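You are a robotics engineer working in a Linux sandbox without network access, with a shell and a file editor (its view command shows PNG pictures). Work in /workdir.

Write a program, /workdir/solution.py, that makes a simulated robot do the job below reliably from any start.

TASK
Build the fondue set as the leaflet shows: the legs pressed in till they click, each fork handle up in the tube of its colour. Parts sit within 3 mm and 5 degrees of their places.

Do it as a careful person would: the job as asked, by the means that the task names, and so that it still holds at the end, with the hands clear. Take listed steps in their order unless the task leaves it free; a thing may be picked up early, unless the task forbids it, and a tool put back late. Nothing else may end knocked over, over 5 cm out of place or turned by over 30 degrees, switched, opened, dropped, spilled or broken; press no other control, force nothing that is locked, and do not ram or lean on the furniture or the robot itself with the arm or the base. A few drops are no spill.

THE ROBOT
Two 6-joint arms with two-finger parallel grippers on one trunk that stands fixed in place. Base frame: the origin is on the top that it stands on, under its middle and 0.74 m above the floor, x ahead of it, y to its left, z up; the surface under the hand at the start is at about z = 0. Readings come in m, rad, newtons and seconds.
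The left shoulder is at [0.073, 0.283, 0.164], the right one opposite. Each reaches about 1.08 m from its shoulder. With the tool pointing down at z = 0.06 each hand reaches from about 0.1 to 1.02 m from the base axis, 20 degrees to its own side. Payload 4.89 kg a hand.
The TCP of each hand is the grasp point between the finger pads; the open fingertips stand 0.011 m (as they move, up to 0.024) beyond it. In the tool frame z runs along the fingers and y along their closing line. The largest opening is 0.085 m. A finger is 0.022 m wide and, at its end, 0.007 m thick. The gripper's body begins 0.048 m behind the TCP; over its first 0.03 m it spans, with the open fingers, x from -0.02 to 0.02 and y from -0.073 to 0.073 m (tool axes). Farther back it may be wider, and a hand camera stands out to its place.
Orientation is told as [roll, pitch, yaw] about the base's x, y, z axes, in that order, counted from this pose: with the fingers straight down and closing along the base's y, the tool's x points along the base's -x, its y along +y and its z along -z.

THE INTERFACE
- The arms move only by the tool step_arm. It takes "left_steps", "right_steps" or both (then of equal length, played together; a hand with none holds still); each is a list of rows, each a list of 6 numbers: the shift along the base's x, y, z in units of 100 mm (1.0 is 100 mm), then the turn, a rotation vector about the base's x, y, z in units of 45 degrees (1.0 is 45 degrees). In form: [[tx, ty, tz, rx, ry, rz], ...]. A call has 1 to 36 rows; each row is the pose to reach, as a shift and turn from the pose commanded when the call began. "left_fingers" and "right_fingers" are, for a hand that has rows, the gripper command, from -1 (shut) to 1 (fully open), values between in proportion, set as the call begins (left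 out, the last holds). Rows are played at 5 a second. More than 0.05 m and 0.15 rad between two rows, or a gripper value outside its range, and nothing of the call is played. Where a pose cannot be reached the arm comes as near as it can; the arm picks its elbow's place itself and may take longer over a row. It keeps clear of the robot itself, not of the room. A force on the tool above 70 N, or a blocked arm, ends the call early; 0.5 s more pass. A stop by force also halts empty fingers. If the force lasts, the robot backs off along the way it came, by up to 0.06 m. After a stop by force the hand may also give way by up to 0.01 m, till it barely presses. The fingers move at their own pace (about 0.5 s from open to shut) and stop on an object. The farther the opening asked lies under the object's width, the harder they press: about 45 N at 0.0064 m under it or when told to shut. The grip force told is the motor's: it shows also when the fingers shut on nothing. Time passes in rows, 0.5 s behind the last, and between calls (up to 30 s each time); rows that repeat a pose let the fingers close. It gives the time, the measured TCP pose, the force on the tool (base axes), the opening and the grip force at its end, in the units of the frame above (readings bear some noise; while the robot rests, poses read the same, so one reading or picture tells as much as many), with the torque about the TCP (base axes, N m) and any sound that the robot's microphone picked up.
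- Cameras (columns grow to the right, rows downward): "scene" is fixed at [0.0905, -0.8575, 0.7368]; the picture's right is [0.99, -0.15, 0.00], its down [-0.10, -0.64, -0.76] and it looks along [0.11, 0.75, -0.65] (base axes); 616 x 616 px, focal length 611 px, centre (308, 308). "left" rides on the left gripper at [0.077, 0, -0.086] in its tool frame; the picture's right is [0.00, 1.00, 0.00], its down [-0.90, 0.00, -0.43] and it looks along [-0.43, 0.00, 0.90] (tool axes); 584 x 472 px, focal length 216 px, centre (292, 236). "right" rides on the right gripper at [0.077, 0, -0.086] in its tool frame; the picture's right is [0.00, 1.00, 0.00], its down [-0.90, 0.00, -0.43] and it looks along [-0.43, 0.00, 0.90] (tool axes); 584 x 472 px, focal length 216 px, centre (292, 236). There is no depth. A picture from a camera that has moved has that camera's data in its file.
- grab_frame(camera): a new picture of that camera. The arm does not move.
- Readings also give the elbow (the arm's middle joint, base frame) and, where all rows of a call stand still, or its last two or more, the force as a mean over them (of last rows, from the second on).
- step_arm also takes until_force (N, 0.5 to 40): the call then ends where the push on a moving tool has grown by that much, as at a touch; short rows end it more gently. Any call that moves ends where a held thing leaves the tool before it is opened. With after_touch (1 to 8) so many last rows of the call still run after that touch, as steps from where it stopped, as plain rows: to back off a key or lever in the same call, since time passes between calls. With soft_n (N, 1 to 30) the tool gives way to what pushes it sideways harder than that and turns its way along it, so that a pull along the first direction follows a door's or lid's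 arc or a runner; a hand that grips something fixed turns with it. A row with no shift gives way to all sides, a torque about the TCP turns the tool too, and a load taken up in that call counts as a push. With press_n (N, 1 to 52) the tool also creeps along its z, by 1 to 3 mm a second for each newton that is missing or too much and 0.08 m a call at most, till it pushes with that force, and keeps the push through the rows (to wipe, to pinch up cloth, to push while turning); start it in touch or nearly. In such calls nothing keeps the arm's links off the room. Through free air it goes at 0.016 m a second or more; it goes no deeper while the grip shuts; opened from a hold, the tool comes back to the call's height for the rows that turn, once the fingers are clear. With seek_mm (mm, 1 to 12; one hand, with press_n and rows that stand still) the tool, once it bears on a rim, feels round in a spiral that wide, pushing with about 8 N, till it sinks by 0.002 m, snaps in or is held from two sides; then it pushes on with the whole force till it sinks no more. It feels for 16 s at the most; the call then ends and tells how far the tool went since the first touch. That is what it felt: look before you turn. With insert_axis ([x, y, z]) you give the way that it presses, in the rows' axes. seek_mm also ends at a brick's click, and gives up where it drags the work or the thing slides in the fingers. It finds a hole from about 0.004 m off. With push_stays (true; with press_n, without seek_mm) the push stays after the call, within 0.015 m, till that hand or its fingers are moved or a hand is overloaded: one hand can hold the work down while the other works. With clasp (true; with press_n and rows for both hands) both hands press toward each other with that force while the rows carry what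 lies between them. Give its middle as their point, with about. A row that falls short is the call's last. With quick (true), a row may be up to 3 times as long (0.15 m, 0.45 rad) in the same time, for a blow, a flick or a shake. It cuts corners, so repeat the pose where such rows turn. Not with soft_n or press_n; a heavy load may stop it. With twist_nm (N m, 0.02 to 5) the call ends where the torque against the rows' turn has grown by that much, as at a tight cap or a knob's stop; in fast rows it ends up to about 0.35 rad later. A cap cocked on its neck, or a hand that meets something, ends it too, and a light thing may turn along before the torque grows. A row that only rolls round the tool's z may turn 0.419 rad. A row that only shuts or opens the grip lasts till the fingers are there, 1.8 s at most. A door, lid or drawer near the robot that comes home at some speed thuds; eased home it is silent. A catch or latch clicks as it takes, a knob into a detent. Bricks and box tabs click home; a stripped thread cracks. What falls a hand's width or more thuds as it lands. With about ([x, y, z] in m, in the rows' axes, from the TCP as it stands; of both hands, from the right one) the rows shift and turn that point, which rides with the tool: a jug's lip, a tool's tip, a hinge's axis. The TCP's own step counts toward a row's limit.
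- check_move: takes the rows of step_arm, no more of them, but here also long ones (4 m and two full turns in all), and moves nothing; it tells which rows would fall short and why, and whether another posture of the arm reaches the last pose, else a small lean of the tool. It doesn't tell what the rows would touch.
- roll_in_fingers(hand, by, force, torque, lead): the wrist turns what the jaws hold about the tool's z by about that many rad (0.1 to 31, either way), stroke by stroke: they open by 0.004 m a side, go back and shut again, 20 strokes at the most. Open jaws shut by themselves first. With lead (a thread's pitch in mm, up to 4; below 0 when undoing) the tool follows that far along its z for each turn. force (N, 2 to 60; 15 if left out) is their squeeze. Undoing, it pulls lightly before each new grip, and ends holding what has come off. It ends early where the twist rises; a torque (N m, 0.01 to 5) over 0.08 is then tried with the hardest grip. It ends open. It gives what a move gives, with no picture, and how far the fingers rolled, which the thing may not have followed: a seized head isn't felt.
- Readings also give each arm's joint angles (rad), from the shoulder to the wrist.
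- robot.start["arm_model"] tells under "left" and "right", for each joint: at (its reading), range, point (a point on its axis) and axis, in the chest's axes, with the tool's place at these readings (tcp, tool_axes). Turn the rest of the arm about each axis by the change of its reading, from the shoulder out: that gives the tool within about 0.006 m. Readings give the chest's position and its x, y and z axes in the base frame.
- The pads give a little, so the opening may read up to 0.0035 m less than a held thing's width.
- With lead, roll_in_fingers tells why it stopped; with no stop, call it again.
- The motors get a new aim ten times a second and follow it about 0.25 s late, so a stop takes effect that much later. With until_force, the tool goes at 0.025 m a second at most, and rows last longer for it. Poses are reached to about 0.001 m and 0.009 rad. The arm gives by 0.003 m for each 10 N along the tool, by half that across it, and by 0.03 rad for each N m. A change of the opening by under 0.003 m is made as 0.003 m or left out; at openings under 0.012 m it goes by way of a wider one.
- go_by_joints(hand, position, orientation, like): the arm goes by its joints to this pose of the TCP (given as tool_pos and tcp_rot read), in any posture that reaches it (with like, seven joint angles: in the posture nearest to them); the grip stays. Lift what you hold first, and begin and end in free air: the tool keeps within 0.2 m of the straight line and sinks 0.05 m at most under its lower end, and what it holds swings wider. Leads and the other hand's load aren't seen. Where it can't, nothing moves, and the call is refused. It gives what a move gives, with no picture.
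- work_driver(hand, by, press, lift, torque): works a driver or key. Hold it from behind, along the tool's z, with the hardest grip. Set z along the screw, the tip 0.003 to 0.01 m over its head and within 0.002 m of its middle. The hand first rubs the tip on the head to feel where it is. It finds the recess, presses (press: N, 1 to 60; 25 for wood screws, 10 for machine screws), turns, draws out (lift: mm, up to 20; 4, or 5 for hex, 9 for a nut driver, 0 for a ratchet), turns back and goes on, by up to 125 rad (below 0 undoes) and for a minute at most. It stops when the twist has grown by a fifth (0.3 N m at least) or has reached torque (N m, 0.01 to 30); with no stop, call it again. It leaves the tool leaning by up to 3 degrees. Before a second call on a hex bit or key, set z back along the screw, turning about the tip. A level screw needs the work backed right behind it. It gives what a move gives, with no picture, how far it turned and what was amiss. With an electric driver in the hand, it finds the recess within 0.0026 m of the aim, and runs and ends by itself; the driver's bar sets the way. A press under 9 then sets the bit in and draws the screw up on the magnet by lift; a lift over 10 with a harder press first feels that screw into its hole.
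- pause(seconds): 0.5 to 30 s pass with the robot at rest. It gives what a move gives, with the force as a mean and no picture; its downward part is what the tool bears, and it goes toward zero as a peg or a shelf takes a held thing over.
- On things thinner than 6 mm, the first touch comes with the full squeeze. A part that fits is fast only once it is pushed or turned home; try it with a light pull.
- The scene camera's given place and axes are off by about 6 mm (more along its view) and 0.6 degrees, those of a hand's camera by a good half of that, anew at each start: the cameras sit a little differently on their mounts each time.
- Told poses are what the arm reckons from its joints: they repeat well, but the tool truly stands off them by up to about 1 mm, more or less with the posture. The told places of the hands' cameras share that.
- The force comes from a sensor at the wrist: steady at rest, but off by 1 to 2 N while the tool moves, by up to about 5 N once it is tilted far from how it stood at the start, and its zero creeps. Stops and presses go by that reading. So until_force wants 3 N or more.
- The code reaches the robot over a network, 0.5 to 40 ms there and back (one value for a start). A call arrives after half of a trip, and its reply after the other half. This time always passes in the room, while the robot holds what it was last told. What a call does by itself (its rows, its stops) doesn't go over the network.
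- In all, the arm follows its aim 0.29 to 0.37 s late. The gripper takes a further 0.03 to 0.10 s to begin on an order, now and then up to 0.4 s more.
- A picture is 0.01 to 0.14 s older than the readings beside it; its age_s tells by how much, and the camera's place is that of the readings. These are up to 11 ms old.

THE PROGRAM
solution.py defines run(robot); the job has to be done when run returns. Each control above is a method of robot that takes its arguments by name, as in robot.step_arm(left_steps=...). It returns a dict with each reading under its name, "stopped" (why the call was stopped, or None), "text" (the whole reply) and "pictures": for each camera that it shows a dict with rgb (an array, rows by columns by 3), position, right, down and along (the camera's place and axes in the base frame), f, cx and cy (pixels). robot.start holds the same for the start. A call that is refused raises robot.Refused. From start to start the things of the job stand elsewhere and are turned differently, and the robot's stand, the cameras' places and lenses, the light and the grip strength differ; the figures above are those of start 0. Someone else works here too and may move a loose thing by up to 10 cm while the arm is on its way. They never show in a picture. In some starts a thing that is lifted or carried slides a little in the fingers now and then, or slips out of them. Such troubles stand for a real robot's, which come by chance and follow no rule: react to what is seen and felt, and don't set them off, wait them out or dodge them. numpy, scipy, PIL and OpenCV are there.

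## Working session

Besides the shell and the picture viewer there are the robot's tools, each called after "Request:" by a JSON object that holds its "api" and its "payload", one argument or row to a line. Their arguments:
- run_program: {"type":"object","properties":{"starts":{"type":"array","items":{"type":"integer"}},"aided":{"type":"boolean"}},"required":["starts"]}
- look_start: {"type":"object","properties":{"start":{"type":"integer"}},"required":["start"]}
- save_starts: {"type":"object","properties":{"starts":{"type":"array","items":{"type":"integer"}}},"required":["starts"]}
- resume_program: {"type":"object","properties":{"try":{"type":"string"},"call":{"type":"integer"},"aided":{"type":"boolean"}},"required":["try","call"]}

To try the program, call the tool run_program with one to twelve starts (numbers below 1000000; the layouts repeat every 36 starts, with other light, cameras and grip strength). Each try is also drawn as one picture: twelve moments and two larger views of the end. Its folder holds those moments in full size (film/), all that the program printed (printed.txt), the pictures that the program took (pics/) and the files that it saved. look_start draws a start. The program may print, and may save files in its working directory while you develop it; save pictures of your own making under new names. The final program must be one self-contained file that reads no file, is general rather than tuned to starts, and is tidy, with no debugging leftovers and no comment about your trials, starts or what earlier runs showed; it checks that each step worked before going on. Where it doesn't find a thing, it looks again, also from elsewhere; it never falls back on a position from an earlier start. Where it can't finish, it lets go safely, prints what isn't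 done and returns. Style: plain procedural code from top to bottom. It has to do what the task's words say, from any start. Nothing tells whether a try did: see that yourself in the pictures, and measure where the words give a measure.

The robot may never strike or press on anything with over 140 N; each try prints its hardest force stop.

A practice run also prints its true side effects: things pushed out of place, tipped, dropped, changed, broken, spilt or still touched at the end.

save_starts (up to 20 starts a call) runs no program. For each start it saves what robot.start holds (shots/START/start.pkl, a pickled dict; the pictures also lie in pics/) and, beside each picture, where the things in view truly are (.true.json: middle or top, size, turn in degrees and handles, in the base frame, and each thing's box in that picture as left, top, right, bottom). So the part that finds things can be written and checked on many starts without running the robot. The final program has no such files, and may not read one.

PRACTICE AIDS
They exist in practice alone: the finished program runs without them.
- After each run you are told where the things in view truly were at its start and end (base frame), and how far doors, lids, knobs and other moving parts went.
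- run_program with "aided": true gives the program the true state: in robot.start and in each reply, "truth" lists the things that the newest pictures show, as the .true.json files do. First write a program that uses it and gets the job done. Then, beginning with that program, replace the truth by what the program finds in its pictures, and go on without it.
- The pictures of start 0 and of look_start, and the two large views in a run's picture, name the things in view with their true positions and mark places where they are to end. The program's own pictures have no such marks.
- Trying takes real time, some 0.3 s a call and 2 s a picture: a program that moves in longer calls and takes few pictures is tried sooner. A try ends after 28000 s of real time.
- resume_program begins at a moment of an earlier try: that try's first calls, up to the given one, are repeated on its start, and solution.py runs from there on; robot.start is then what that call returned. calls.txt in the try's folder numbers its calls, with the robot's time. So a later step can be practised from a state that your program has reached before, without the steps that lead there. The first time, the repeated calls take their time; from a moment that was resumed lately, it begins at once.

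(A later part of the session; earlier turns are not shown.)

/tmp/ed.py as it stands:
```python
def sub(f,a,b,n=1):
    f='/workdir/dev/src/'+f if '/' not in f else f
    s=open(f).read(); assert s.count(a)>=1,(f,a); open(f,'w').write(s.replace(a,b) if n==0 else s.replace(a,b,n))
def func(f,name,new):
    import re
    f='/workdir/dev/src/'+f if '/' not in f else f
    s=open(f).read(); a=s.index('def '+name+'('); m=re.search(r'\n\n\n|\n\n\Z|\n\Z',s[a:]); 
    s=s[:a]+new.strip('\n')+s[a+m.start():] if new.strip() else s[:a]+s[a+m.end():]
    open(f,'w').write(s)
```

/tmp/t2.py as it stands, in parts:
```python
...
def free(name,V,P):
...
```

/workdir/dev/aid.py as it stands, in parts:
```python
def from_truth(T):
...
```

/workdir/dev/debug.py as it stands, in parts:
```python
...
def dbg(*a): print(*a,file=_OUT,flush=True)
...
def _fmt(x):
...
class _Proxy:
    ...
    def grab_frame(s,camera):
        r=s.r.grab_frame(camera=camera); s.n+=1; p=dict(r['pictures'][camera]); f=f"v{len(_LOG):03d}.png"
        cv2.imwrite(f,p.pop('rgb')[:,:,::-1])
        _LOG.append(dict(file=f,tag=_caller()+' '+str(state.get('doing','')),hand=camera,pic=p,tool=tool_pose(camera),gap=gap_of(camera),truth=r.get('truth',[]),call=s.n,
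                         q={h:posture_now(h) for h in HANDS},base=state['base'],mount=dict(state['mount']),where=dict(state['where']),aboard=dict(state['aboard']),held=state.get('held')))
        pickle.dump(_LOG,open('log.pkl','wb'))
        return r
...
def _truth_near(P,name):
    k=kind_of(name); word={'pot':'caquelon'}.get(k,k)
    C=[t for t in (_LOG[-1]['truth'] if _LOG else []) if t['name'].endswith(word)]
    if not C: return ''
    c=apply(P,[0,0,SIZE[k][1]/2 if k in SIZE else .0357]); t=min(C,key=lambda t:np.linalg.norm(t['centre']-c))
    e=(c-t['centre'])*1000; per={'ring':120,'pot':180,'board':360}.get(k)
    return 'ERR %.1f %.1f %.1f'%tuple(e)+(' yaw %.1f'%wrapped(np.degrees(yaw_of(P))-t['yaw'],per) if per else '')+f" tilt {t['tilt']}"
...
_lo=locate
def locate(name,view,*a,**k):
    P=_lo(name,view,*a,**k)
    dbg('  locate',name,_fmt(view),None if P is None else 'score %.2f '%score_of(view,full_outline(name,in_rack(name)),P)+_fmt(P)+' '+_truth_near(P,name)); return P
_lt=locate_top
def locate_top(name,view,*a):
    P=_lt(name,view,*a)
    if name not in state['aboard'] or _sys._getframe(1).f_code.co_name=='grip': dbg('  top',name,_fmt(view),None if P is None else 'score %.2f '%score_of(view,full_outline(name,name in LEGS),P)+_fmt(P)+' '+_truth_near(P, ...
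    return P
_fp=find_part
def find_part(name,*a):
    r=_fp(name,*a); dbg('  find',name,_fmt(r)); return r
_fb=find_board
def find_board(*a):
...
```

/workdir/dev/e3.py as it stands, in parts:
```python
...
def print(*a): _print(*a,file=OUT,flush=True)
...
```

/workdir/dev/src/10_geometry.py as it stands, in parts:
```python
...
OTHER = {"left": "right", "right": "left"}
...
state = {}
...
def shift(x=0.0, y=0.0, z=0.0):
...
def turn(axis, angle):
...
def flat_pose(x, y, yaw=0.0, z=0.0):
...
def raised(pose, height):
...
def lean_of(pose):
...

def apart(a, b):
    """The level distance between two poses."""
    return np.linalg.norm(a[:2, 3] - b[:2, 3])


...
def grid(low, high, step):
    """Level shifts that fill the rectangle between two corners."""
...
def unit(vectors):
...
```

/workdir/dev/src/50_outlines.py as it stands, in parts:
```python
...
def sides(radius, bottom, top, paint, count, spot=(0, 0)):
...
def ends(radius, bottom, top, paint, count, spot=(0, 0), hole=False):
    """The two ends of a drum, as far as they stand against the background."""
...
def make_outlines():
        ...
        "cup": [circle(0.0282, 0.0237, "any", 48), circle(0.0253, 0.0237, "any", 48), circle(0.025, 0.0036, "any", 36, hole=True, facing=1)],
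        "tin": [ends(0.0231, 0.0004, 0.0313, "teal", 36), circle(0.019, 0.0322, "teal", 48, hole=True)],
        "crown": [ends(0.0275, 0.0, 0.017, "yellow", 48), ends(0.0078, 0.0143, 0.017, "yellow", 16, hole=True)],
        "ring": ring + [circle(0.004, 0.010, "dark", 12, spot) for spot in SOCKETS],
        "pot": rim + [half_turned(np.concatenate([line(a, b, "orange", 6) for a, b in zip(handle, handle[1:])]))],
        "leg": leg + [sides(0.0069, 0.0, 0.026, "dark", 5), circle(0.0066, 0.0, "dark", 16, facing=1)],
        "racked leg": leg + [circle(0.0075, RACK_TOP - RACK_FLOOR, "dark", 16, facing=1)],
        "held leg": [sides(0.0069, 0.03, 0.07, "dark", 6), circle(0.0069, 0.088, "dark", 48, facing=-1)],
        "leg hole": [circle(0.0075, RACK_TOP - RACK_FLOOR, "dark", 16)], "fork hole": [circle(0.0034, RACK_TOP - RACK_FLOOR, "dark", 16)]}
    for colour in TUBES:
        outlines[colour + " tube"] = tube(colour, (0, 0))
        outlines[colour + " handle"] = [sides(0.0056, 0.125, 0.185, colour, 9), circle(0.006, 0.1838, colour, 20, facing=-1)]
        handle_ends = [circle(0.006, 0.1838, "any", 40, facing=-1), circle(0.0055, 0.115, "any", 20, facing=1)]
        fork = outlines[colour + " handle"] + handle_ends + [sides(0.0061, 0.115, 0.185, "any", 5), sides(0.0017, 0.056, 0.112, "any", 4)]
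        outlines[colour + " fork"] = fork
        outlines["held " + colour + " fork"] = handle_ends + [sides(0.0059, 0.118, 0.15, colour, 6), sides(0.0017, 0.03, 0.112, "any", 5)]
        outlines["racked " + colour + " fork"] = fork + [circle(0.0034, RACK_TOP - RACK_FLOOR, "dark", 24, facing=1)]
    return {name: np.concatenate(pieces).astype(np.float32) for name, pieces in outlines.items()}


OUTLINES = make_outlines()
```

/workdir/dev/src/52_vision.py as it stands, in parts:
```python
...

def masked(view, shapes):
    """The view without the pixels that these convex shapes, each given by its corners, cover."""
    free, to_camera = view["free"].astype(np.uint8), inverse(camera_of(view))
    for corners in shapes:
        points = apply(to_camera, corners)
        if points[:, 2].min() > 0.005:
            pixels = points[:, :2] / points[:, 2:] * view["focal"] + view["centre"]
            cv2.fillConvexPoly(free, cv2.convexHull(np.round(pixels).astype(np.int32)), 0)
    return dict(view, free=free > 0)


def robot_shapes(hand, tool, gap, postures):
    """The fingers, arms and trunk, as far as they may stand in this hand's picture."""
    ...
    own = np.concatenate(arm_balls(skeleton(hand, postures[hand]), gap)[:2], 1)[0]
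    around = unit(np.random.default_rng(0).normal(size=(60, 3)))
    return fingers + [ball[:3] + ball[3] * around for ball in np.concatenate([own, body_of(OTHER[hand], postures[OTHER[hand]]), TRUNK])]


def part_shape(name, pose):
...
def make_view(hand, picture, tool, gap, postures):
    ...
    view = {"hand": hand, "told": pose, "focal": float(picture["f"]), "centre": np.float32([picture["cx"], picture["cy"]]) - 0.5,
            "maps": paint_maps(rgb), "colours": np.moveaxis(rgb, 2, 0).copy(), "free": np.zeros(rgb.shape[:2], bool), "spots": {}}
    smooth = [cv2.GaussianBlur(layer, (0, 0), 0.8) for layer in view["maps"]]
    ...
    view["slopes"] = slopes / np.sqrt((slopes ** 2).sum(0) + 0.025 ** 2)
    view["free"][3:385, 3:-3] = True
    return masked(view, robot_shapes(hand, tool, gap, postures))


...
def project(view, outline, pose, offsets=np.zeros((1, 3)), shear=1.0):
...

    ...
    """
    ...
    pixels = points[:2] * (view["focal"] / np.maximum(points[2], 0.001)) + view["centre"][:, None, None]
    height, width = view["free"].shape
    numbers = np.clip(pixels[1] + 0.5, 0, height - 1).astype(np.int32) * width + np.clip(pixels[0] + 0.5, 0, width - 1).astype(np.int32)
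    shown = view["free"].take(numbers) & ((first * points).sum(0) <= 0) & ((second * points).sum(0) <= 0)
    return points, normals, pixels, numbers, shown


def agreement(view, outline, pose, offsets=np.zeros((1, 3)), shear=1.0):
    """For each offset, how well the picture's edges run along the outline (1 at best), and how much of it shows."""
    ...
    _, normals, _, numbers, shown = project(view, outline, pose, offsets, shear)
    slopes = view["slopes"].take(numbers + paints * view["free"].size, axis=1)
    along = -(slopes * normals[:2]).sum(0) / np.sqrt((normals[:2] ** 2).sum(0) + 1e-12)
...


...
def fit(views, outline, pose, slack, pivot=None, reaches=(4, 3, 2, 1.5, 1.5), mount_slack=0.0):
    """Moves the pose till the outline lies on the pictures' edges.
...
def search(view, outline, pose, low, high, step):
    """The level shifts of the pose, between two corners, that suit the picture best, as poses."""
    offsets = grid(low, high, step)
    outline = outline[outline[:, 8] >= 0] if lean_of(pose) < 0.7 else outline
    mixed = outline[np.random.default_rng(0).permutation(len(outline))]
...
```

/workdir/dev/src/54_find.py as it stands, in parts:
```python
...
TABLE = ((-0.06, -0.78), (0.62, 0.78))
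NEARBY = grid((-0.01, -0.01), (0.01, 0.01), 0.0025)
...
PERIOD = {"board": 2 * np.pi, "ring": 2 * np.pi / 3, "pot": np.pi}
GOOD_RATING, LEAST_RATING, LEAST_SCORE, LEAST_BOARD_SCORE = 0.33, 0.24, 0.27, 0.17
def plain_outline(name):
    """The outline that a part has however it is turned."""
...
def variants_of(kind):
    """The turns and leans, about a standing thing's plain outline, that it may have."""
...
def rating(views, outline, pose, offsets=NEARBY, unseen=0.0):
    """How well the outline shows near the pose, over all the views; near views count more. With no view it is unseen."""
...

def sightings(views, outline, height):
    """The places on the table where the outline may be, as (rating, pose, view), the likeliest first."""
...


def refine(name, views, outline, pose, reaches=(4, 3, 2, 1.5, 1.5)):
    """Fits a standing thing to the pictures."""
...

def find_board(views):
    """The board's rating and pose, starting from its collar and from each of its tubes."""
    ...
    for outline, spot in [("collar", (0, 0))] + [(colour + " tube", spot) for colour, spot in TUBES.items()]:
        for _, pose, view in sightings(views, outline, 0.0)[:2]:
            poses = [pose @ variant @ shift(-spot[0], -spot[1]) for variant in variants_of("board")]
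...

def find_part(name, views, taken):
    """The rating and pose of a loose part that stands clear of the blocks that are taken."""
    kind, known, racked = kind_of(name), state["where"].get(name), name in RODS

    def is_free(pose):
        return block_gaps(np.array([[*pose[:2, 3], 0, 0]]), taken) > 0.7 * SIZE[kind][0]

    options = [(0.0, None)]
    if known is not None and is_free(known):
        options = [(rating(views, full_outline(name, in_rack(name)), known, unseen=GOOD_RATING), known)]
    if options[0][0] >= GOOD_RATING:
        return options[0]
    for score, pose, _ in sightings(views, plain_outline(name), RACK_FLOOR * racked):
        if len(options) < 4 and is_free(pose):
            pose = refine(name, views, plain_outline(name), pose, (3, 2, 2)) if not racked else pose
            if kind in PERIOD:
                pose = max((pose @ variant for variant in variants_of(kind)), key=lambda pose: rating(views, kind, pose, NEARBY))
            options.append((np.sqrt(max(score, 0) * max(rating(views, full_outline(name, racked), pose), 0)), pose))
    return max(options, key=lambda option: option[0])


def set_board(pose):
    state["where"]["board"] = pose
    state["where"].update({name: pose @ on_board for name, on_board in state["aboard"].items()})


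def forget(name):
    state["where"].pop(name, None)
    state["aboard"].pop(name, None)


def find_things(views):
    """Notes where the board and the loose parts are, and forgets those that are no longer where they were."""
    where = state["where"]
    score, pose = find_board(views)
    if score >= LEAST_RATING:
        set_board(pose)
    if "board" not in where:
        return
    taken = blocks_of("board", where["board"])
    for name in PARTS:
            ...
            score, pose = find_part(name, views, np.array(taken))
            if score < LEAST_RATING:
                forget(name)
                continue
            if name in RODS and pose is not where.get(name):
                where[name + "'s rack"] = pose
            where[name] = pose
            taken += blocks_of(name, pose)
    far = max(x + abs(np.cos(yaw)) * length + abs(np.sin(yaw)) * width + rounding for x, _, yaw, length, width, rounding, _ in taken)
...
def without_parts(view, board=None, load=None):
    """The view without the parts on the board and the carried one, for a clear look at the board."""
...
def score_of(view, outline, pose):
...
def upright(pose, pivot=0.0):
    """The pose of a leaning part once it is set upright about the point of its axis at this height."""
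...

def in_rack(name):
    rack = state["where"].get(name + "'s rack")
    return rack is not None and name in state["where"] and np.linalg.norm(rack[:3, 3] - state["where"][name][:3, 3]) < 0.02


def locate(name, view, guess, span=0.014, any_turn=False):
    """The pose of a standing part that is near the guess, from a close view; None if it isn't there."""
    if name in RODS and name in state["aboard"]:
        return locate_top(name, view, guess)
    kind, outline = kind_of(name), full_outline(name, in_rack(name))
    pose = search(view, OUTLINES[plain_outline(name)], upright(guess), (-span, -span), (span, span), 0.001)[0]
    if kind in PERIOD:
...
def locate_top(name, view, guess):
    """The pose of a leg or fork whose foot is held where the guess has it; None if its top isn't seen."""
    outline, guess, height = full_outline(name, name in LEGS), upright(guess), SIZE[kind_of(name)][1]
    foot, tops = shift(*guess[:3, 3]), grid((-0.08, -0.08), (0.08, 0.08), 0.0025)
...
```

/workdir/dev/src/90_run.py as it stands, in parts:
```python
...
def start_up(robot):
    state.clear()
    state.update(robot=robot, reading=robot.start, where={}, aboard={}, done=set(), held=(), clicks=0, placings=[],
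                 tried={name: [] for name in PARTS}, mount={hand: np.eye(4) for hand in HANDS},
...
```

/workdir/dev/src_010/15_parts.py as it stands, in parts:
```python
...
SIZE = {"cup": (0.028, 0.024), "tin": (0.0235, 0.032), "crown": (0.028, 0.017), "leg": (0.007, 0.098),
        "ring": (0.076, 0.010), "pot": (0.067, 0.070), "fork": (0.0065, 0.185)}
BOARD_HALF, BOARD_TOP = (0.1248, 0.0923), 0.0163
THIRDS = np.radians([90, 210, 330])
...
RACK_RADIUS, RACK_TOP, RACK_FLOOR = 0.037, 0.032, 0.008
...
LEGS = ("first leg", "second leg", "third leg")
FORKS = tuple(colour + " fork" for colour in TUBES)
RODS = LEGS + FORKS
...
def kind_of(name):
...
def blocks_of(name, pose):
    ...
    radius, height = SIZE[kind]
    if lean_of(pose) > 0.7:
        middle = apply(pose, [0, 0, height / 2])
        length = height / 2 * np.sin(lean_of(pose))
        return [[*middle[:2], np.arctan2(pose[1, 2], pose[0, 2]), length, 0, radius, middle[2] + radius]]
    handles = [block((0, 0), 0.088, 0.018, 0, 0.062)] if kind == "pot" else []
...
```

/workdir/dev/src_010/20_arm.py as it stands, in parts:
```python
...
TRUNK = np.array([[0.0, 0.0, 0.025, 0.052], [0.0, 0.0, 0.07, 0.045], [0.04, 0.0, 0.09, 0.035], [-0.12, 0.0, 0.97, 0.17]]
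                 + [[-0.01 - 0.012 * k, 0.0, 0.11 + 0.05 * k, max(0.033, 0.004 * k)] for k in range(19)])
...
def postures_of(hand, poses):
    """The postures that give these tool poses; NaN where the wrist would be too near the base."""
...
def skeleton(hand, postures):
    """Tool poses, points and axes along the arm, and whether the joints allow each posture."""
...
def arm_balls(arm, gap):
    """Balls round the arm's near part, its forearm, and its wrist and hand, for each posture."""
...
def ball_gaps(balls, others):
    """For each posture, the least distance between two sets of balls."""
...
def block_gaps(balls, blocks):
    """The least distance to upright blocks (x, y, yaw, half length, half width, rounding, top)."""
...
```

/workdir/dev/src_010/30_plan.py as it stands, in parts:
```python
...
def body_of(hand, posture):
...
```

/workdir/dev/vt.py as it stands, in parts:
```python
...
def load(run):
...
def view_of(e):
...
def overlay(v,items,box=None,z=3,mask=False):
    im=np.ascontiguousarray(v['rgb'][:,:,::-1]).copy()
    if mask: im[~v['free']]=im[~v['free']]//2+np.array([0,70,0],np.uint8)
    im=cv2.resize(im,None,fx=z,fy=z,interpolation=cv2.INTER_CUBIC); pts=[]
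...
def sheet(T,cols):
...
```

```bash
cd /workdir; grep -h "would meet\|out of reach" runs/*/notes.txt runs/*/printed.txt | cut -c1-250; cat > /tmp/a.py <<'E'
exec(open('/workdir/dev/vt.py').read())
for run,i in (('017_start40',31),('017_start41',43)):
    L=load('/workdir/runs/'+run); e=L[i]; h=e['hand']
    for dz in (0,-.01,-.03):
        q=postures_of(h,raised(e['tool'],dz)); arm=skeleton(h,q); near,mid,far=arm_balls(arm,e['gap'])
        D=np.linalg.norm(far[0,:,None,:3]-near[0,None,:,:3],axis=-1)-far[0,:,None,3]-near[0,None,:,3]
        k=np.unravel_index(D.argmin(),D.shape)
        print(run,q,D.min().round(4),k,'hand-mid',ball_gaps(far[:,13:],mid), 'wrist-near',D[:13].min().round(4),np.unravel_index(D[:13].argmin(),D[:13].shape),'hand-near',D[13:].min().round(4),'mid-near0',ball_gaps(mid[:,6:],near[:,:10]))
    print([t for t in e['truth'] if 0])
# all visited poses: min clearances
import glob
R=[]
for run in glob.glob('/workdir/runs/0*_start*'):
    if not os.path.exists(run+'/log.pkl'): continue
    try: L=load(run)
    except Exception as ex: continue
    for i,e in enumerate(L):
        h=e['hand']; q=postures_of(h,e['tool']); arm=skeleton(h,q); near,mid,far=arm_balls(arm,e['gap'])
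        D=np.linalg.norm(far[0,:,None,:3]-near[0,None,:,:3],axis=-1)-far[0,:,None,3]-near[0,None,:,3]
        R.append((round(float(D.min()),4),np.unravel_index(D.argmin(),D.shape),run[-11:],i,e['tag'][:12],q[0]))
R.sort(key=lambda r:r[0])
for r in R[:22]: print(r[0],[int(x) for x in r[1]],*r[2:])
E
OPENBLAS_NUM_THREADS=1 python3 /tmp/a.py
```

```text
down    l t=373.2 p=[0.3305, -0.1037, 0.2427] F=[-0.4, 0.3, -0.8] g=0.0345/0.1 ['left hand out of reach, approached as far as the arm can: row 1 (row 1: joint 6 at its end (1 is at the shoulder); short by 0.003 m and 0.017 rad)']
lift    l t=375.7 p=[0.3318, -0.1046, 0.2427] F=[-0.3, 0.4, -0.3] g=0.0/28.9 ['left hand out of reach, approached as far as the arm can: row 1 (row 1: joint 6 at its end (1 is at the shoulder); short by 0.013 m and 0.07 rad)']
CARRY FAILl t=375.7 p=[0.3318, -0.1046, 0.2427] F=[-0.3, 0.4, -0.3] g=0.0/28.9 ['left hand out of reach, approached as far as the arm can: row 1 (row 1: joint 6 at its end (1 is at the shoulder); short by 0.013 m and 0.07 rad)']
over    l t=375.7 p=[0.3318, -0.1046, 0.2427] F=[-0.3, 0.4, -0.3] g=0.0/28.9 ['left hand out of reach, approached as far as the arm can: row 1 (row 1: joint 6 at its end (1 is at the shoulder); short by 0.013 m and 0.07 rad)']
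TRIP FAILl t=107.8 p=[0.2602, 0.2855, 0.6406] F=[0.1, -0.2, -0.5] g=0.0703/0.0 ["right hand out of reach, approached as far as the arm can: row 1 (row 1: the arm would meet the robot's body; short by 0.005 m and 0.017 rad)"]
   #203 do_stage:1258 r t=491.0 p=[-0.1029, -0.082, 0.6494] F=[-0.5, 0.1, -0.2] g=0.0853 {right_fingers:1} ["right hand out of reach, approached as far as the arm can: row 10 (row 10: the arm would meet the robot's body; short by 0.013 m and 0.0 rad)
   #204 do_stage:1258 r t=492.1 p=[-0.1029, -0.0823, 0.6495] F=[-0.7, -0.1, -0.2] g=0.0853 {right_fingers:1} ["right hand out of reach, approached as far as the arm can: row 1 (row 1: the arm would meet the robot's body; short by 0.031 m and 0.07 rad
   #205 do_stage:1258 r t=493.1 p=[-0.1029, -0.0823, 0.6495] F=[-0.7, -0.1, -0.1] g=0.0853 {right_fingers:1} ["right hand out of reach, approached as far as the arm can: row 1 (row 1: the arm would meet the robot's body; short by 0.031 m and 0.07 rad
   #206 do_stage:1258 r t=494.2 p=[-0.1029, -0.0823, 0.6495] F=[-0.9, -0.3, -0.4] g=0.0853 {right_fingers:1} ["right hand out of reach, approached as far as the arm can: row 1 (row 1: the arm would meet the robot's body; short by 0.031 m and 0.07 rad
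   #207 do_stage:1258 r t=495.2 p=[-0.1029, -0.0823, 0.6495] F=[-0.6, -0.1, -0.5] g=0.0853 {right_fingers:1} ["right hand out of reach, approached as far as the arm can: row 1 (row 1: the arm would meet the robot's body; short by 0.031 m and 0.07 rad
   #208 do_stage:1258 r t=496.3 p=[-0.1029, -0.0823, 0.6495] F=[-0.8, -0.4, -0.2] g=0.0853 {right_fingers:1} ["right hand out of reach, approached as far as the arm can: row 1 (row 1: the arm would meet the robot's body; short by 0.031 m and 0.07 rad
   #209 do_stage:1258 r t=497.4 p=[-0.1029, -0.0823, 0.6495] F=[-0.7, -0.3, -0.1] g=0.0853 {right_fingers:1} ["right hand out of reach, approached as far as the arm can: row 1 (row 1: the arm would meet the robot's body; short by 0.031 m and 0.07 rad
   #210 do_stage:1258 r t=498.5 p=[-0.1029, -0.0823, 0.6495] F=[-1.2, -0.3, -0.2] g=0.0853 {right_fingers:1} ["right hand out of reach, approached as far as the arm can: row 1 (row 1: the arm would meet the robot's body; short by 0.031 m and 0.07 rad
   #211 do_stage:1258 r t=499.5 p=[-0.1029, -0.0823, 0.6495] F=[-0.6, -0.3, 0.0] g=0.0853 {right_fingers:1} ["right hand out of reach, approached as far as the arm can: row 1 (row 1: the arm would meet the robot's body; short by 0.031 m and 0.07 rad)
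   #212 do_stage:1258 r t=500.6 p=[-0.1029, -0.0823, 0.6495] F=[-0.9, -0.1, -0.2] g=0.0853 {right_fingers:1} ["right hand out of reach, approached as far as the arm can: row 1 (row 1: the arm would meet the robot's body; short by 0.031 m and 0.07 rad
   #213 do_stage:1258 r t=501.7 p=[-0.1029, -0.0823, 0.6495] F=[-0.9, -0.1, -0.1] g=0.0853 {right_fingers:1} ["right hand out of reach, approached as far as the arm can: row 1 (row 1: the arm would meet the robot's body; short by 0.031 m and 0.07 rad
   #66 do_stage:1330 r t=151.5 p=[0.1204, -0.2951, 0.2089] F=[0.0, 0.7, 0.6] g=0.0853 {right_fingers:1} ["right hand out of reach, approached as far as the arm can: row 10 (row 10: the arm would meet the robot's body; short by 0.008 m and 0.017 rad)"
   #66 do_stage:1348 r t=140.2 p=[0.1209, -0.2953, 0.2088] F=[-0.5, 0.1, 0.1] g=0.0853 {right_fingers:1} ["right hand out of reach, approached as far as the arm can: row 10 (row 10: the arm would meet the robot's body; short by 0.008 m and 0.017 rad)
   #90 grip:1176 l t=195.3 p=[0.1632, 0.2598, 0.1165] F=[0.5, -1.0, 0.6] g=0.0344 {until_force:8} ["left hand out of reach, approached as far as the arm can: row 8 (row 8: the arm would meet the robot's body; short by 0.006 m and 0.0 rad)"]
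   #141 grip:1176 l t=270.8 p=[0.2366, 0.3495, 0.1033] F=[0.5, -0.6, 0.1] g=0.0345 {until_force:8} ["left hand out of reach, approached as far as the arm can: row 11 (row 11: the arm would meet the robot's body; short by 0.004 m and 0.0 rad)"]
cup 0 right hand would fall short: row 2, 3 (row 2: the arm would meet the robot's body; short by 0.046 m and 0.0 rad; no clear posture reaches the last pose from here; it does with the tool turned by [0.0, 0.524, 0.0] rad about the base axes) ['stop
cup 90 right hand would fall short: row 2, 3 (row 2: the arm would meet the robot's body; short by 0.065 m and 0.0 rad; no clear posture reaches the last pose from here) ['stopped', 'text', 'right hand would fall short', 'truth', 'pictures']
cup -90 right hand would fall short: row 2, 3 (row 2: the arm would meet the robot's body; short by 0.065 m and 0.0 rad; no clear posture reaches the last pose from here) ['stopped', 'text', 'right hand would fall short', 'truth', 'pictures']
017_start40 [[0.22 0.14 0.12 0.   1.57 2.83]] 0.0388 (np.int64(31), np.int64(9)) hand-mid [0.13] wrist-near 0.0628 (np.int64(12), np.int64(8)) hand-near 0.0388 mid-near0 [0.07]
017_start40 [[0.22 0.14 0.11 0.   1.57 2.83]] 0.0377 (np.int64(31), np.int64(9)) hand-mid [0.13] wrist-near 0.0569 (np.int64(12), np.int64(8)) hand-near 0.0377 mid-near0 [0.06]
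017_start40 [[0.22 0.14 0.09 0.   1.57 2.83]] 0.033 (np.int64(14), np.int64(8)) hand-mid [0.13] wrist-near 0.045 (np.int64(5), np.int64(12)) hand-near 0.033 mid-near0 [0.04]
[]
017_start41 [[-0.41  0.13  0.1   0.    1.57  2.48]] 0.0222 (np.int64(31), np.int64(9)) hand-mid [0.13] wrist-near 0.0547 (np.int64(12), np.int64(8)) hand-near 0.0222 mid-near0 [0.06]
017_start41 [[-0.41  0.13  0.09  0.    1.57  2.48]] 0.0222 (np.int64(31), np.int64(9)) hand-mid [0.13] wrist-near 0.0494 (np.int64(12), np.int64(8)) hand-near 0.0222 mid-near0 [0.05]
017_start41 [[-0.41  0.13  0.07  0.    1.57  2.48]] 0.0249 (np.int64(31), np.int64(9)) hand-mid [0.13] wrist-near 0.0328 (np.int64(5), np.int64(12)) hand-near 0.0249 mid-near0 [0.03]
[]
0.0202 [17, 5] 010_start39 25 grip:1157 cr [-0.55  0.21  0.03  0.29  1.87 -0.77]
0.0202 [17, 5] 010_start39 26 grip:1163 cr [-0.55  0.21  0.03  0.29  1.87 -0.77]
0.0222 [31, 9] 017_start41 43 grip:1177 se [-0.41  0.13  0.1   0.    1.57  2.48]
0.0233 [23, 9] 005_start16 16 pick tin [-1.24  0.17  0.13  0.18  1.68  2.62]
0.0252 [23, 9] 004_start16 15 pick tin [-1.22  0.17  0.13  0.18  1.68  2.62]
0.0254 [30, 6] 017_start37 108 grip:1177 gr [ 0.35  0.11  0.18 -0.09  1.76  1.13]
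0.0284 [23, 9] 006_start13 16 pick tin [-1.24  0.18  0.13  0.16  1.71  2.44]
0.0285 [5, 12] 010_start39 13 grip:1157 cu [ 0.87  0.2   0.03  0.24  1.91 -0.92]
0.0286 [5, 12] 010_start39 14 grip:1163 cu [ 0.87  0.2   0.03  0.24  1.91 -0.92]
0.0287 [5, 12] /006_start9 22 at crown [-0.67  0.21  0.02  0.15  1.72 -0.75]
0.0287 [23, 7] 010_start38 36 grip:1148 se [-0.37  0.17  0.16  0.09  1.76 -1.14]
0.0288 [25, 9] 010_start38 42 grip:1148 th [-0.94  0.17  0.16  0.19  1.65  2.73]
0.029 [23, 7] 017_start38 30 install:1299 [-0.36  0.17  0.16  0.09  1.76 -1.14]
0.0291 [25, 9] 017_start38 42 install:1299 [-0.93  0.17  0.16  0.19  1.66  2.74]
0.0297 [30, 7] 010_start39 12 grip:1148 cu [ 0.86  0.2   0.11  0.25  1.91 -0.93]
0.0301 [16, 5] /006_start2 22 at first leg [-0.4   0.18  0.09  0.1   1.75 -1.04]
0.0302 [5, 12] 017_start38 13 grip:1177 cu [ 0.66  0.22  0.03 -0.    1.57  0.13]
0.0303 [5, 12] 017_start38 14 grip:1183 cu [ 0.66  0.22  0.03 -0.    1.57  0.13]
0.0306 [5, 12] 005_start16 17 at tin [-1.23  0.17  0.05  0.18  1.68  2.62]
0.0312 [5, 12] 006_start13 17 at tin [-1.24  0.18  0.05  0.16  1.71  2.45]
0.0313 [5, 12] 010_start38 14 grip:1163 cu [0.65 0.22 0.03 0.   1.57 0.13]
0.0317 [5, 12] 010_start38 13 grip:1157 cu [0.66 0.22 0.03 0.   1.57 0.13]
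```

```bash
cd /workdir; cat dev/aid.py | head -40; cat > /tmp/a.py <<'E'
exec(open('/workdir/dev/vt.py').read())
L=load('/workdir/runs/017_start38')
print([(i,e['tag'][:10],e['hand'][0]) for i,e in enumerate(L) if 63<=i<=72])
print([t for e in L[64:70] for t in e['truth'] if 'green' in t['name']][:1])
E
OPENBLAS_NUM_THREADS=1 python3 /tmp/a.py;  OPENBLAS_NUM_THREADS=1 python3 dev/crops.py 3 0 584 0 400 0.85 17:38:64 17:38:65 17:38:66 17:38:67 17:38:68 17:38:69
```

```text
def from_truth(T):
    W={}; legs=[]
    for t in T:
        n=t['name']; c=t['centre']; P=flat_pose(c[0],c[1],np.radians(t['yaw']),t['foot_top_z'][0])
        n={'basalt board':'board','burner cup':'cup','fuel tin':'tin','flame crown':'crown','stand ring':'ring','enamel caquelon':'pot'}.get(n,n.replace(' dipping',''))
        if n=='stand leg': legs.append(P)
        elif n=='leaflet': W[n]=shift(0.5)
        elif 'rack' not in n: W[n]=P
    for n,P in zip(LEGS,sorted(legs,key=lambda P:P[1,3])): W[n]=P
    for n in list(W):
        if kind_of(n) in('leg','fork'): W[n+"'s rack"]=W[n]
    return W
def jobs():
    B=state['where']['board']
    return ([(n,raised(B,SEAT[n]),t) for n,t in(('cup',('cup',)),('tin',('cup',)),('crown',('tin','cup')))]
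      +[(n,B@shift(*s,SEAT['leg']),(n,)) for n,s in zip(LEGS,SOCKETS)]+[('ring',raised(B,SEAT['ring']),('ring',)),('pot',raised(B,SEAT['pot']),('ring',))]
      +[(c+' fork',B@shift(*s,SEAT['fork']),(c+' fork',)) for c,s in TUBES.items()])
[(63, 'lift_out:1', 'l'), (64, 'look_round', 'l'), (65, 'look_round', 'l'), (66, 'look_round', 'l'), (67, 'look_round', 'r'), (68, 'look_round', 'r'), (69, 'look_round', 'r'), (70, 'look_round', 'l'), (71, 'look_round', 'l'), (72, 'look_round', 'l')]
[{'name': 'green dipping fork', 'centre': [0.423, 0.339, 0.007], 'size': [0.013, 0.013, 0.185], 'yaw': -6.0, 'tilt': 90, 'foot_top_z': [-0.002, 0.015]}]
```

View /tmp/f.jpg

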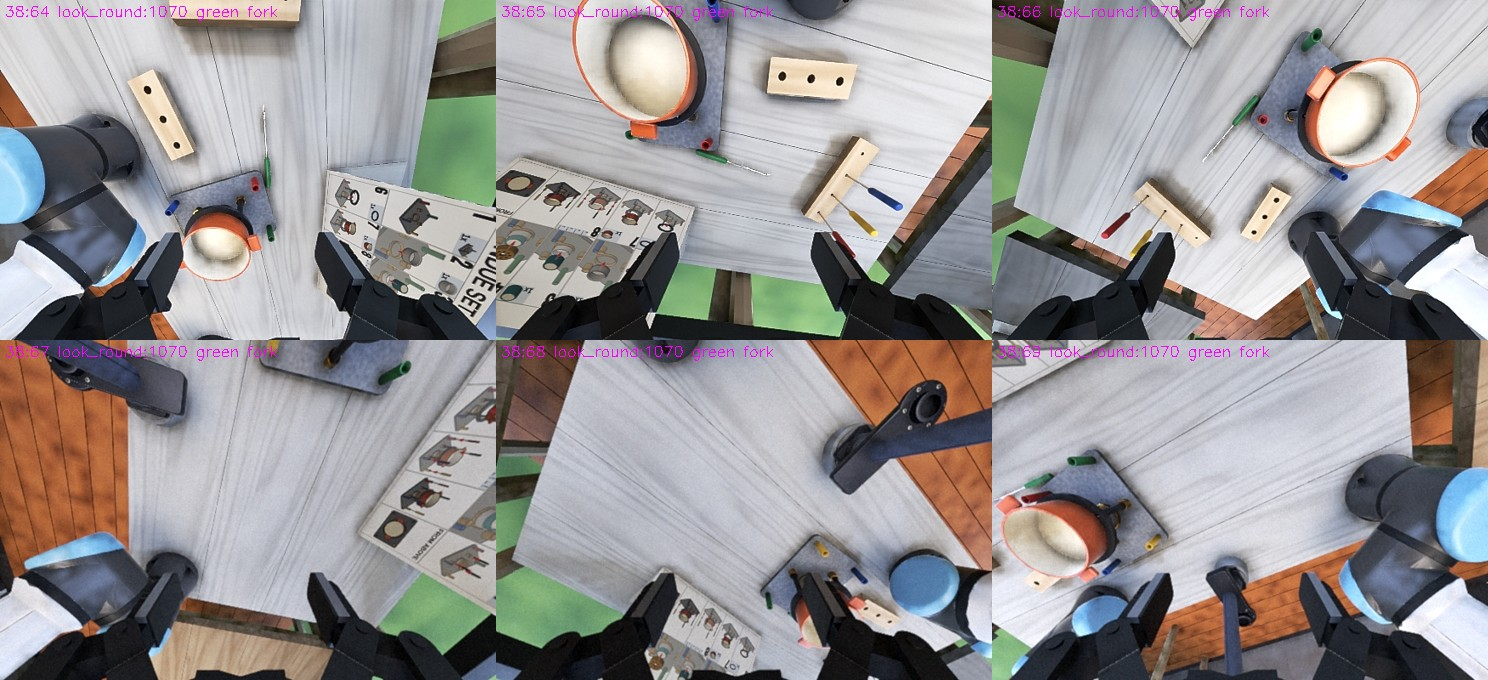

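```bash
cd /workdir; cp -r dev/src dev/src_017; cp /tmp/ed.py dev/ed.py; cat > /tmp/a.py <<'E'
exec(open('/workdir/dev/ed.py').read())
func('52_vision.py','masked','''
def masked(view, shapes):
    """The view without what lies behind these convex shapes, each given by its corners."""
    limits = np.full_like(view["sight"], np.inf)
    for points in sorted((apply(inverse(camera_of(view)), corners) for corners in shapes), key=lambda points: -points[:, 2].mean()):
        if points[:, 2].min() > 0.005:
            pixels = points[:, :2] / points[:, 2:] * view["focal"] + view["centre"]
            cv2.fillConvexPoly(limits, cv2.convexHull(np.round(pixels).astype(np.int32)), points[:, 2].mean())
    return dict(view, sight=np.minimum(view["sight"], limits))
''')
sub('52_vision.py','''    around = unit(np.random.default_rng(0).normal(size=(60, 3)))
    return fingers + [ball[:3] + ball[3] * around for ball in np.concatenate([own, body_of(OTHER[hand], postures[OTHER[hand]]), TRUNK])]''',
'''    around = unit(np.random.default_rng(0).normal(size=(60, 3)))
    feet = [base + around * [0.078, 0.078, 0.02] for base in state["base"].values()]
    balls = np.concatenate([own[1:], body_of(OTHER[hand], postures[OTHER[hand]])[1:], TRUNK])
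    return fingers + feet + [ball[:3] + ball[3] * around for ball in balls]''')
sub('52_vision.py','"free": np.zeros(rgb.shape[:2], bool)','"sight": np.zeros(rgb.shape[:2], np.float32)')
sub('52_vision.py','view["free"][3:385, 3:-3] = True','view["sight"][3:385, 3:-3] = np.inf')
sub('52_vision.py','view["free"].shape','view["sight"].shape')
sub('52_vision.py','shown = view["free"].take(numbers) &','shown = (abs(points[2]) < view["sight"].take(numbers)) &')
sub('52_vision.py','view["free"].size','view["sight"].size')
sub('/workdir/dev/vt.py',"if mask: im[~v['free']]=im[~v['free']]//2","if mask: M=v['sight']<9; im[M]=im[M]//2")
E
python3 /tmp/a.py; cat > /tmp/a.py <<'E'
exec(open('/workdir/dev/vt.py').read())
L=load('/workdir/runs/017_start37'); T=[]
print({t['name']:t['size'] for e in L[:6] for t in e['truth'] if 'rack' in t['name']})
for i in (111,112):
    e=L[i]; state.update({k:e[k] for k in('mount','where','aboard')}); v=view_of(e); W=from_truth([t for x in L[:6] for t in x['truth']]); w=without_parts(v)
    print(agreement(w,OUTLINES['board'],W['board']))
    T.append(overlay(w,[(OUTLINES['board'],W['board'])],z=2,mask=True)[:700,300:900])
e=L[107]; state.update({k:e[k] for k in('mount','where','aboard')}); v=view_of(e); P=locate('green fork',v,e['where']['green fork']); v2=view_of(L[108])
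Q=refine('green fork',[v,v2],'racked green fork',P); print(P[:3,2:].T*1000,Q[:3,2:].T*1000,score_of(v2,'racked green fork',P),score_of(v2,'racked green fork',Q),apply(Q,[0,0,.0925])*1000,[t['centre'] for t in L[108]['truth'] if 'green' in t['name']])
L=load('/workdir/runs/017_start38')
for i in (44,46,47):
    e=L[i]; state.update({k:e[k] for k in('mount','where','aboard')}); v=view_of(e)
    T.append(cv2.resize(v['rgb'][100:310,202:382,::-1],(600,700),interpolation=cv2.INTER_CUBIC))
T=[cv2.resize(t,(360,420),interpolation=cv2.INTER_AREA) for t in T]
sheet(T,5)
E
OPENBLAS_NUM_THREADS=1 python3 /tmp/a.py
```

```text
{'fork rack': [0.215, 0.056, 0.031], 'leg rack': [0.16, 0.056, 0.032]}
(array([0.1]), array([0.17]))
(array([0.12]), array([0.18]))
[[ 18.13  22.06 999.59]
 [150.27 292.86   8.05]] [[ 18.68  23.99 999.54]
 [150.35 292.42   8.06]] 0.5565384951504794 0.5708779855207964 [152.07 294.64 100.51] [[0.151, 0.294, 0.101]]
```

View /tmp/f.jpg

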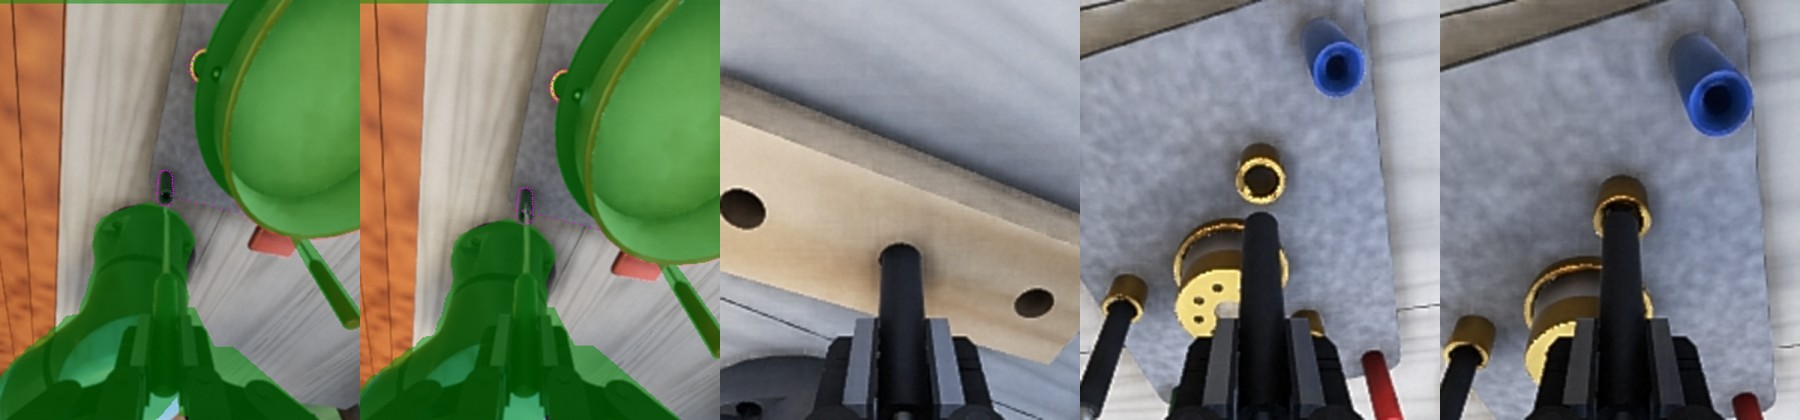

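```bash
cd /workdir; cat > /tmp/a.py <<'E'
exec(open('/workdir/dev/ed.py').read())
# ---- geometry
sub('10_geometry.py','''def apart(a, b):''','''def lying(pose):
    return lean_of(pose) > 0.7


def apart(a, b):''')
sub('15_parts.py','if lean_of(pose) > 0.7:','if lying(pose):')
sub('15_parts.py','''        length = height / 2 * np.sin(lean_of(pose))
        return [[*middle[:2], np.arctan2(pose[1, 2], pose[0, 2]), length, 0, radius, middle[2] + radius]]''',
'''        length, rise = height / 2 * np.sin(lean_of(pose)), height / 2 * abs(pose[2, 2])
        return [[*middle[:2], np.arctan2(pose[1, 2], pose[0, 2]), length, 0, radius, middle[2] + rise + radius]]''')
sub('52_vision.py','outline = outline[outline[:, 8] >= 0] if lean_of(pose) < 0.7 else outline','outline = outline if lying(pose) else outline[outline[:, 8] >= 0]')
# ---- outlines
sub('50_outlines.py','''        "leg hole":''','''        "leg bar": [sides(0.0069, 0.0, 0.088, "dark", 10)],
        "lying leg": [sides(0.0069, 0.0, 0.088, "dark", 10), ends(0.0068, 0.0, 0.088, "dark", 20), sides(0.003, 0.089, 0.098, "any", 4)],
        "leg hole":''')
sub('50_outlines.py','''        outlines["racked " + colour''','''        outlines[colour + " fork bar"] = [sides(0.0056, 0.115, 0.185, colour, 10)]
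        outlines["lying " + colour + " fork"] = [sides(0.0059, 0.115, 0.185, colour, 10), ends(0.0057, 0.115, 0.1842, colour, 16),
                                                 sides(0.0017, 0.025, 0.112, "any", 8)]
        outlines["racked " + colour''')
# ---- finding
func('54_find.py','full_outline','''
def full_outline(name, pose, racked=False):
    prefix = "lying " if name in RODS and lying(pose) else "racked " if racked else ""
    return prefix + (name if name in FORKS else kind_of(name))
''')
func('54_find.py','sightings','''
def sightings(views, outline, origin):
    """The places on the table where the outline may be, posed like the origin, as (rating, pose, view), the likeliest first."""
    found, key = [], (outline, origin.tobytes())
    for view in views:
        if key not in view["spots"]:
            view["spots"][key] = search(view, OUTLINES[outline], origin, *TABLE, 0.004)
        found += [(rating(views, outline, pose), pose, view) for pose in view["spots"][key]]
    distinct = []
    for sighting in sorted(found, key=lambda sighting: -sighting[0]):
        if all(apart(sighting[1], other[1]) > 0.015 for other in distinct):
            distinct.append(sighting)
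    return distinct
''')
sub('54_find.py','sightings(views, outline, 0.0)','sightings(views, outline, shift())')
sub('54_find.py','''def find_board(views):''','''def refine_fallen(name, views, outline, pose, slack, reaches=(4, 3, 2, 1.5, 1.5)):
    """Fits a part to the pictures with its height and slope left free."""
    slacks = slack * np.array([1, 1, 1, 12, 12, 12 * (name in PERIOD)])
    return fit(views, OUTLINES[outline], pose, slacks, pose @ shift(z=BULK[kind_of(name)]), reaches)


def end_for_end(name, pose):
    """A rod's two possible poses, given where its thick part lies."""
    bulk = shift(z=BULK[kind_of(name)])
    return [pose, pose @ bulk @ turn("x", np.pi) @ inverse(bulk)]


def find_board(views):''')
sub('15_parts.py','''BOARD_HALF, BOARD_TOP =''','''# Height of the middle of each kind's thickest part.
BULK = {"cup": 0.012, "tin": 0.016, "crown": 0.008, "leg": 0.044, "ring": 0.005, "pot": 0.035, "fork": 0.150}
BOARD_HALF, BOARD_TOP =''')
func('54_find.py','find_part','''
def find_part(name, views, taken):
    """The rating and pose of a loose part that is where it was, or stands clear of the blocks that are taken."""
    kind, known, racked = kind_of(name), state["where"].get(name), name in RODS

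    def is_free(pose):
        return block_gaps(np.array([[*pose[:2, 3], 0, 0]]), taken) > 0.7 * SIZE[kind][0]

    options = [(0.0, None)]
    if known is not None and (name in state["fallen"] or is_free(known)):
        options = [(rating(views, full_outline(name, known, in_rack(name)), known, unseen=GOOD_RATING), known)]
    if options[0][0] >= GOOD_RATING:
        return options[0]
    for score, pose, _ in sightings(views, plain_outline(name), shift(z=RACK_FLOOR * racked)):
        if len(options) < 4 and is_free(pose):
            pose = refine(name, views, plain_outline(name), pose, (3, 2, 2)) if not racked else pose
            if kind in PERIOD:
                pose = max((pose @ variant for variant in variants_of(kind)), key=lambda pose: rating(views, kind, pose, NEARBY))
            options.append((np.sqrt(max(score, 0) * max(rating(views, full_outline(name, pose, racked), pose), 0)), pose))
    return max(options, key=lambda option: option[0])


def find_fallen(name, views):
    """The rating and pose of a part that has slipped from the hand and may lie aslant on other things."""
    kind = kind_of(name)
    if name in RODS:
        outline = (name if name in FORKS else kind) + " bar"
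        origins = [flat_pose(0, 0, yaw, 0.014) @ turn("y", np.pi / 2) @ shift(z=-BULK[kind]) for yaw in np.radians(np.arange(0, 180, 10))]
    else:
        outline, origins = plain_outline(name), [shift(z=height) for height in np.arange(0.0, 0.12, 0.02)]
    found = [sighting for origin in origins for sighting in sightings(views, outline, origin)[:2]]
    options = []
    for _, pose, _ in sorted(found, key=lambda sighting: -sighting[0])[:8]:
        pose = refine_fallen(name, views, full_outline(name, pose) if name in RODS else outline, pose, 0.01, (6, 5, 4, 3, 2))
        poses = end_for_end(name, pose) if name in RODS else [pose @ variant for variant in variants_of(kind)]
        pose = max(poses, key=lambda pose: rating(views, full_outline(name, pose), pose, CLOSE_BY))
        pose = refine_fallen(name, views, full_outline(name, pose), pose, 0.004, (2, 2, 1.5))
        options.append((rating(views, full_outline(name, pose), pose, CLOSE_BY), pose))
    return max(options, key=lambda option: option[0])
''')
sub('54_find.py','LEANS =','CLOSE_BY = grid((-0.001, -0.001), (0.001, 0.001), 0.001)\nLEANS =')
sub('54_find.py','''    state["aboard"].pop(name, None)
''','''    state["aboard"].pop(name, None)
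    state["fallen"].discard(name)
''')
sub('54_find.py','''            if score < LEAST_RATING:
                forget(name)
                continue
            if name in RODS and pose is not where.get(name):
                where[name + "'s rack"] = pose
            where[name] = pose
''','''            fallen = find_fallen(name, views) if score < GOOD_RATING and kind_of(name) in state["slipped"] else (0.0, None)
            if max(score, fallen[0]) < LEAST_RATING:
                forget(name)
                continue
            if fallen[0] > score:
                pose = fallen[1]
                state["fallen"].add(name)
            elif pose is not where.get(name):
                state["fallen"].discard(name)
                if name in RODS:
                    where[name + "'s rack"] = pose
            where[name] = pose
''')
sub('90_run.py','done=set(), held=()','done=set(), slipped=set(), fallen=set(), held=()')
sub('54_find.py','''def in_rack(name):
    rack = state["where"].get(name + "'s rack")
    return rack is not None and name in state["where"] and np.linalg.norm(rack[:3, 3] - state["where"][name][:3, 3]) < 0.02
''','''def in_rack(name):
    rack, pose = state["where"].get(name + "'s rack"), state["where"].get(name)
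    return rack is not None and pose is not None and not lying(pose) and np.linalg.norm(rack[:3, 3] - pose[:3, 3]) < 0.02


def stance(name, pose):
    """The pose in which a part is gripped: a fallen one as it lies, any other upright."""
    if name not in state["fallen"]:
        return upright(pose, 0.018 * in_rack(name))
    return pose @ turn("z", np.arctan2(-pose[2, 1], -pose[2, 0])) if lying(pose) else pose
''')
func('54_find.py','locate','''
def locate(name, views, guess, span=0.014, any_turn=False):
    """The pose of a part that is near the guess, from close views, the nearest last; None if it isn't there."""
    kind, view, outline = kind_of(name), views[-1], full_outline(name, guess, in_rack(name))
    if name in RODS and name in state["aboard"]:
        return locate_top(name, view, guess)
    if name in state["fallen"]:
        pose = refine_fallen(name, views, outline, guess, 0.002, (6, 4, 3, 2, 1.5))
        if name in LEGS:
            pose = max(end_for_end(name, pose), key=lambda pose: sum(score_of(view, outline, pose) for view in views))
    elif name in RODS and len(views) > 1:
        pose = refine(name, views, outline, guess)
    else:
        views, pose = [view], search(view, OUTLINES[plain_outline(name)], upright(guess), (-span, -span), (span, span), 0.001)[0]
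        if kind in PERIOD:
            pose = refine(name, views, plain_outline(name), pose)
        if any_turn or name in FORKS:
            pose = max((pose @ variant for variant in variants_of(kind)),
                       key=lambda pose: agreement(view, OUTLINES[outline], pose, NEARBY[::10] / 10)[0].max())
        pose = refine(name, views, outline, pose)
    if name in RODS and lean_of(pose) < 0.015:
        # So slight a lean can't last: the rod stands flat on its foot.
        pose = fit(views, OUTLINES[outline], upright(pose, SIZE[kind][1] / 2), [0.002, 0.002, 0, 0, 0, 0], reaches=(4, 2, 1.5))
    return pose if score_of(view, outline, pose) > LEAST_SCORE else None
''')
sub('54_find.py','full_outline(name, name in LEGS), upright(guess)','full_outline(name, guess, name in LEGS), upright(guess)')
sub('/workdir/dev/debug.py','''def locate(name,view,*a,**k):
    P=_lo(name,view,*a,**k)
    dbg('  locate',name,_fmt(view),None if P is None else 'score %.2f '%score_of(view,full_outline(name,in_rack(name)),P)''','''def locate(name,views,*a,**k):
    P=_lo(name,views,*a,**k); view=views[-1]
    dbg('  locate',name,_fmt(view),None if P is None else 'score %.2f '%score_of(view,full_outline(name,P,in_rack(name)),P)''')
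sub('/workdir/dev/debug.py','full_outline(name,name in LEGS)','full_outline(name,P,name in LEGS)')
sub('/workdir/dev/debug.py','''_fb=find_board''','''_ff=find_fallen
def find_fallen(name,*a):
    t0=_time.process_time(); r=_ff(name,*a); dbg('  fallen',name,_fmt(r),_truth_near(r[1],name),'(%.1fs)'%(_time.process_time()-t0)); return r
_fb=find_board''')
sub('/workdir/dev/debug.py',"C=[t for t in (_LOG[-1]['truth'] if _LOG else []) if t['name'].endswith(word)]","C=next((c for c in ([t for t in e['truth'] if t['name'].endswith(word) and (k!='fork' or t['name'].split()[0]==name.split()[0])] for e in _LOG[:-7:-1]) if c),[])")
sub('/workdir/dev/debug.py',"held=state.get('held')","held=state.get('held'),fallen=set(state['fallen'])")
E
python3 /tmp/a.py; cat > /tmp/a.py <<'E'
exec(open('/workdir/dev/vt.py').read())
T=[]
for run,idx in (('017_start38',range(64,70)),('017_start37',range(117,123))):
    L=load('/workdir/runs/'+run); e=L[idx[0]]; state.update({k:e[k] for k in('mount','where','aboard')}); state.update(fallen=set(),slipped={'fork'})
    V=[view_of(L[i]) for i in idx]; t0=time.time()
    s,P=find_fallen('green fork',V); print(s,apply(P,[0,0,.0925])*1000,np.degrees(lean_of(P)),time.time()-t0,[(t['centre'],t['tilt']) for i in idx for t in L[i]['truth'] if 'green' in t['name']][:1])
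    T+=[overlay(v,[(OUTLINES['lying green fork'],P)],(440,440),4) for v in V[:3]]
    for n in ('red fork','blue fork','yellow fork','first leg'): t0=time.time(); s,P=find_fallen(n,V); print('  false',n,s,apply(P,[0,0,BULK[kind_of(n)]])*1000,np.degrees(lean_of(P)),time.time()-t0)
sheet(T,3)
E
OPENBLAS_NUM_THREADS=1 python3 /tmp/a.py
```

```text
0.5433923513161103 [423.79 342.98   8.91] 91.39276371901225 5.512847661972046 [([0.423, 0.339, 0.007], 90)]
  false red fork 0.3653618179840839 [ -67.56 -336.68    5.08] 86.97082636729226 5.305482387542725
  false blue fork 0.5058036731439988 [417.14 707.    29.11] 95.25708831607587 5.2269837856292725
  false yellow fork 0.3007815387907887 [494.18 684.13  44.78] 69.72657953614879 5.6060264110565186
  false first leg 0.4907552311624199 [421.36 719.16  28.15] 88.63902245583226 5.789601564407349
0.656810312828113 [ 77.4  218.62  25.  ] 99.91169059319017 6.061915159225464 [([0.073, 0.216, 0.021], 99)]
  false red fork 0.40434278014115005 [-66.38 323.85   4.42] 88.6839331493394 5.892017364501953
  false blue fork 0.3014229514087893 [ 173.48 -103.92   20.61] 88.82523933608516 6.126225233078003
  false yellow fork 0.39781907376735304 [   2.47 -215.57   21.4 ] 85.69040595169719 5.632073163986206
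  false first leg 0.5721574954751902 [ 36.14 190.1   17.38] 71.2359611233014 7.439819574356079
```

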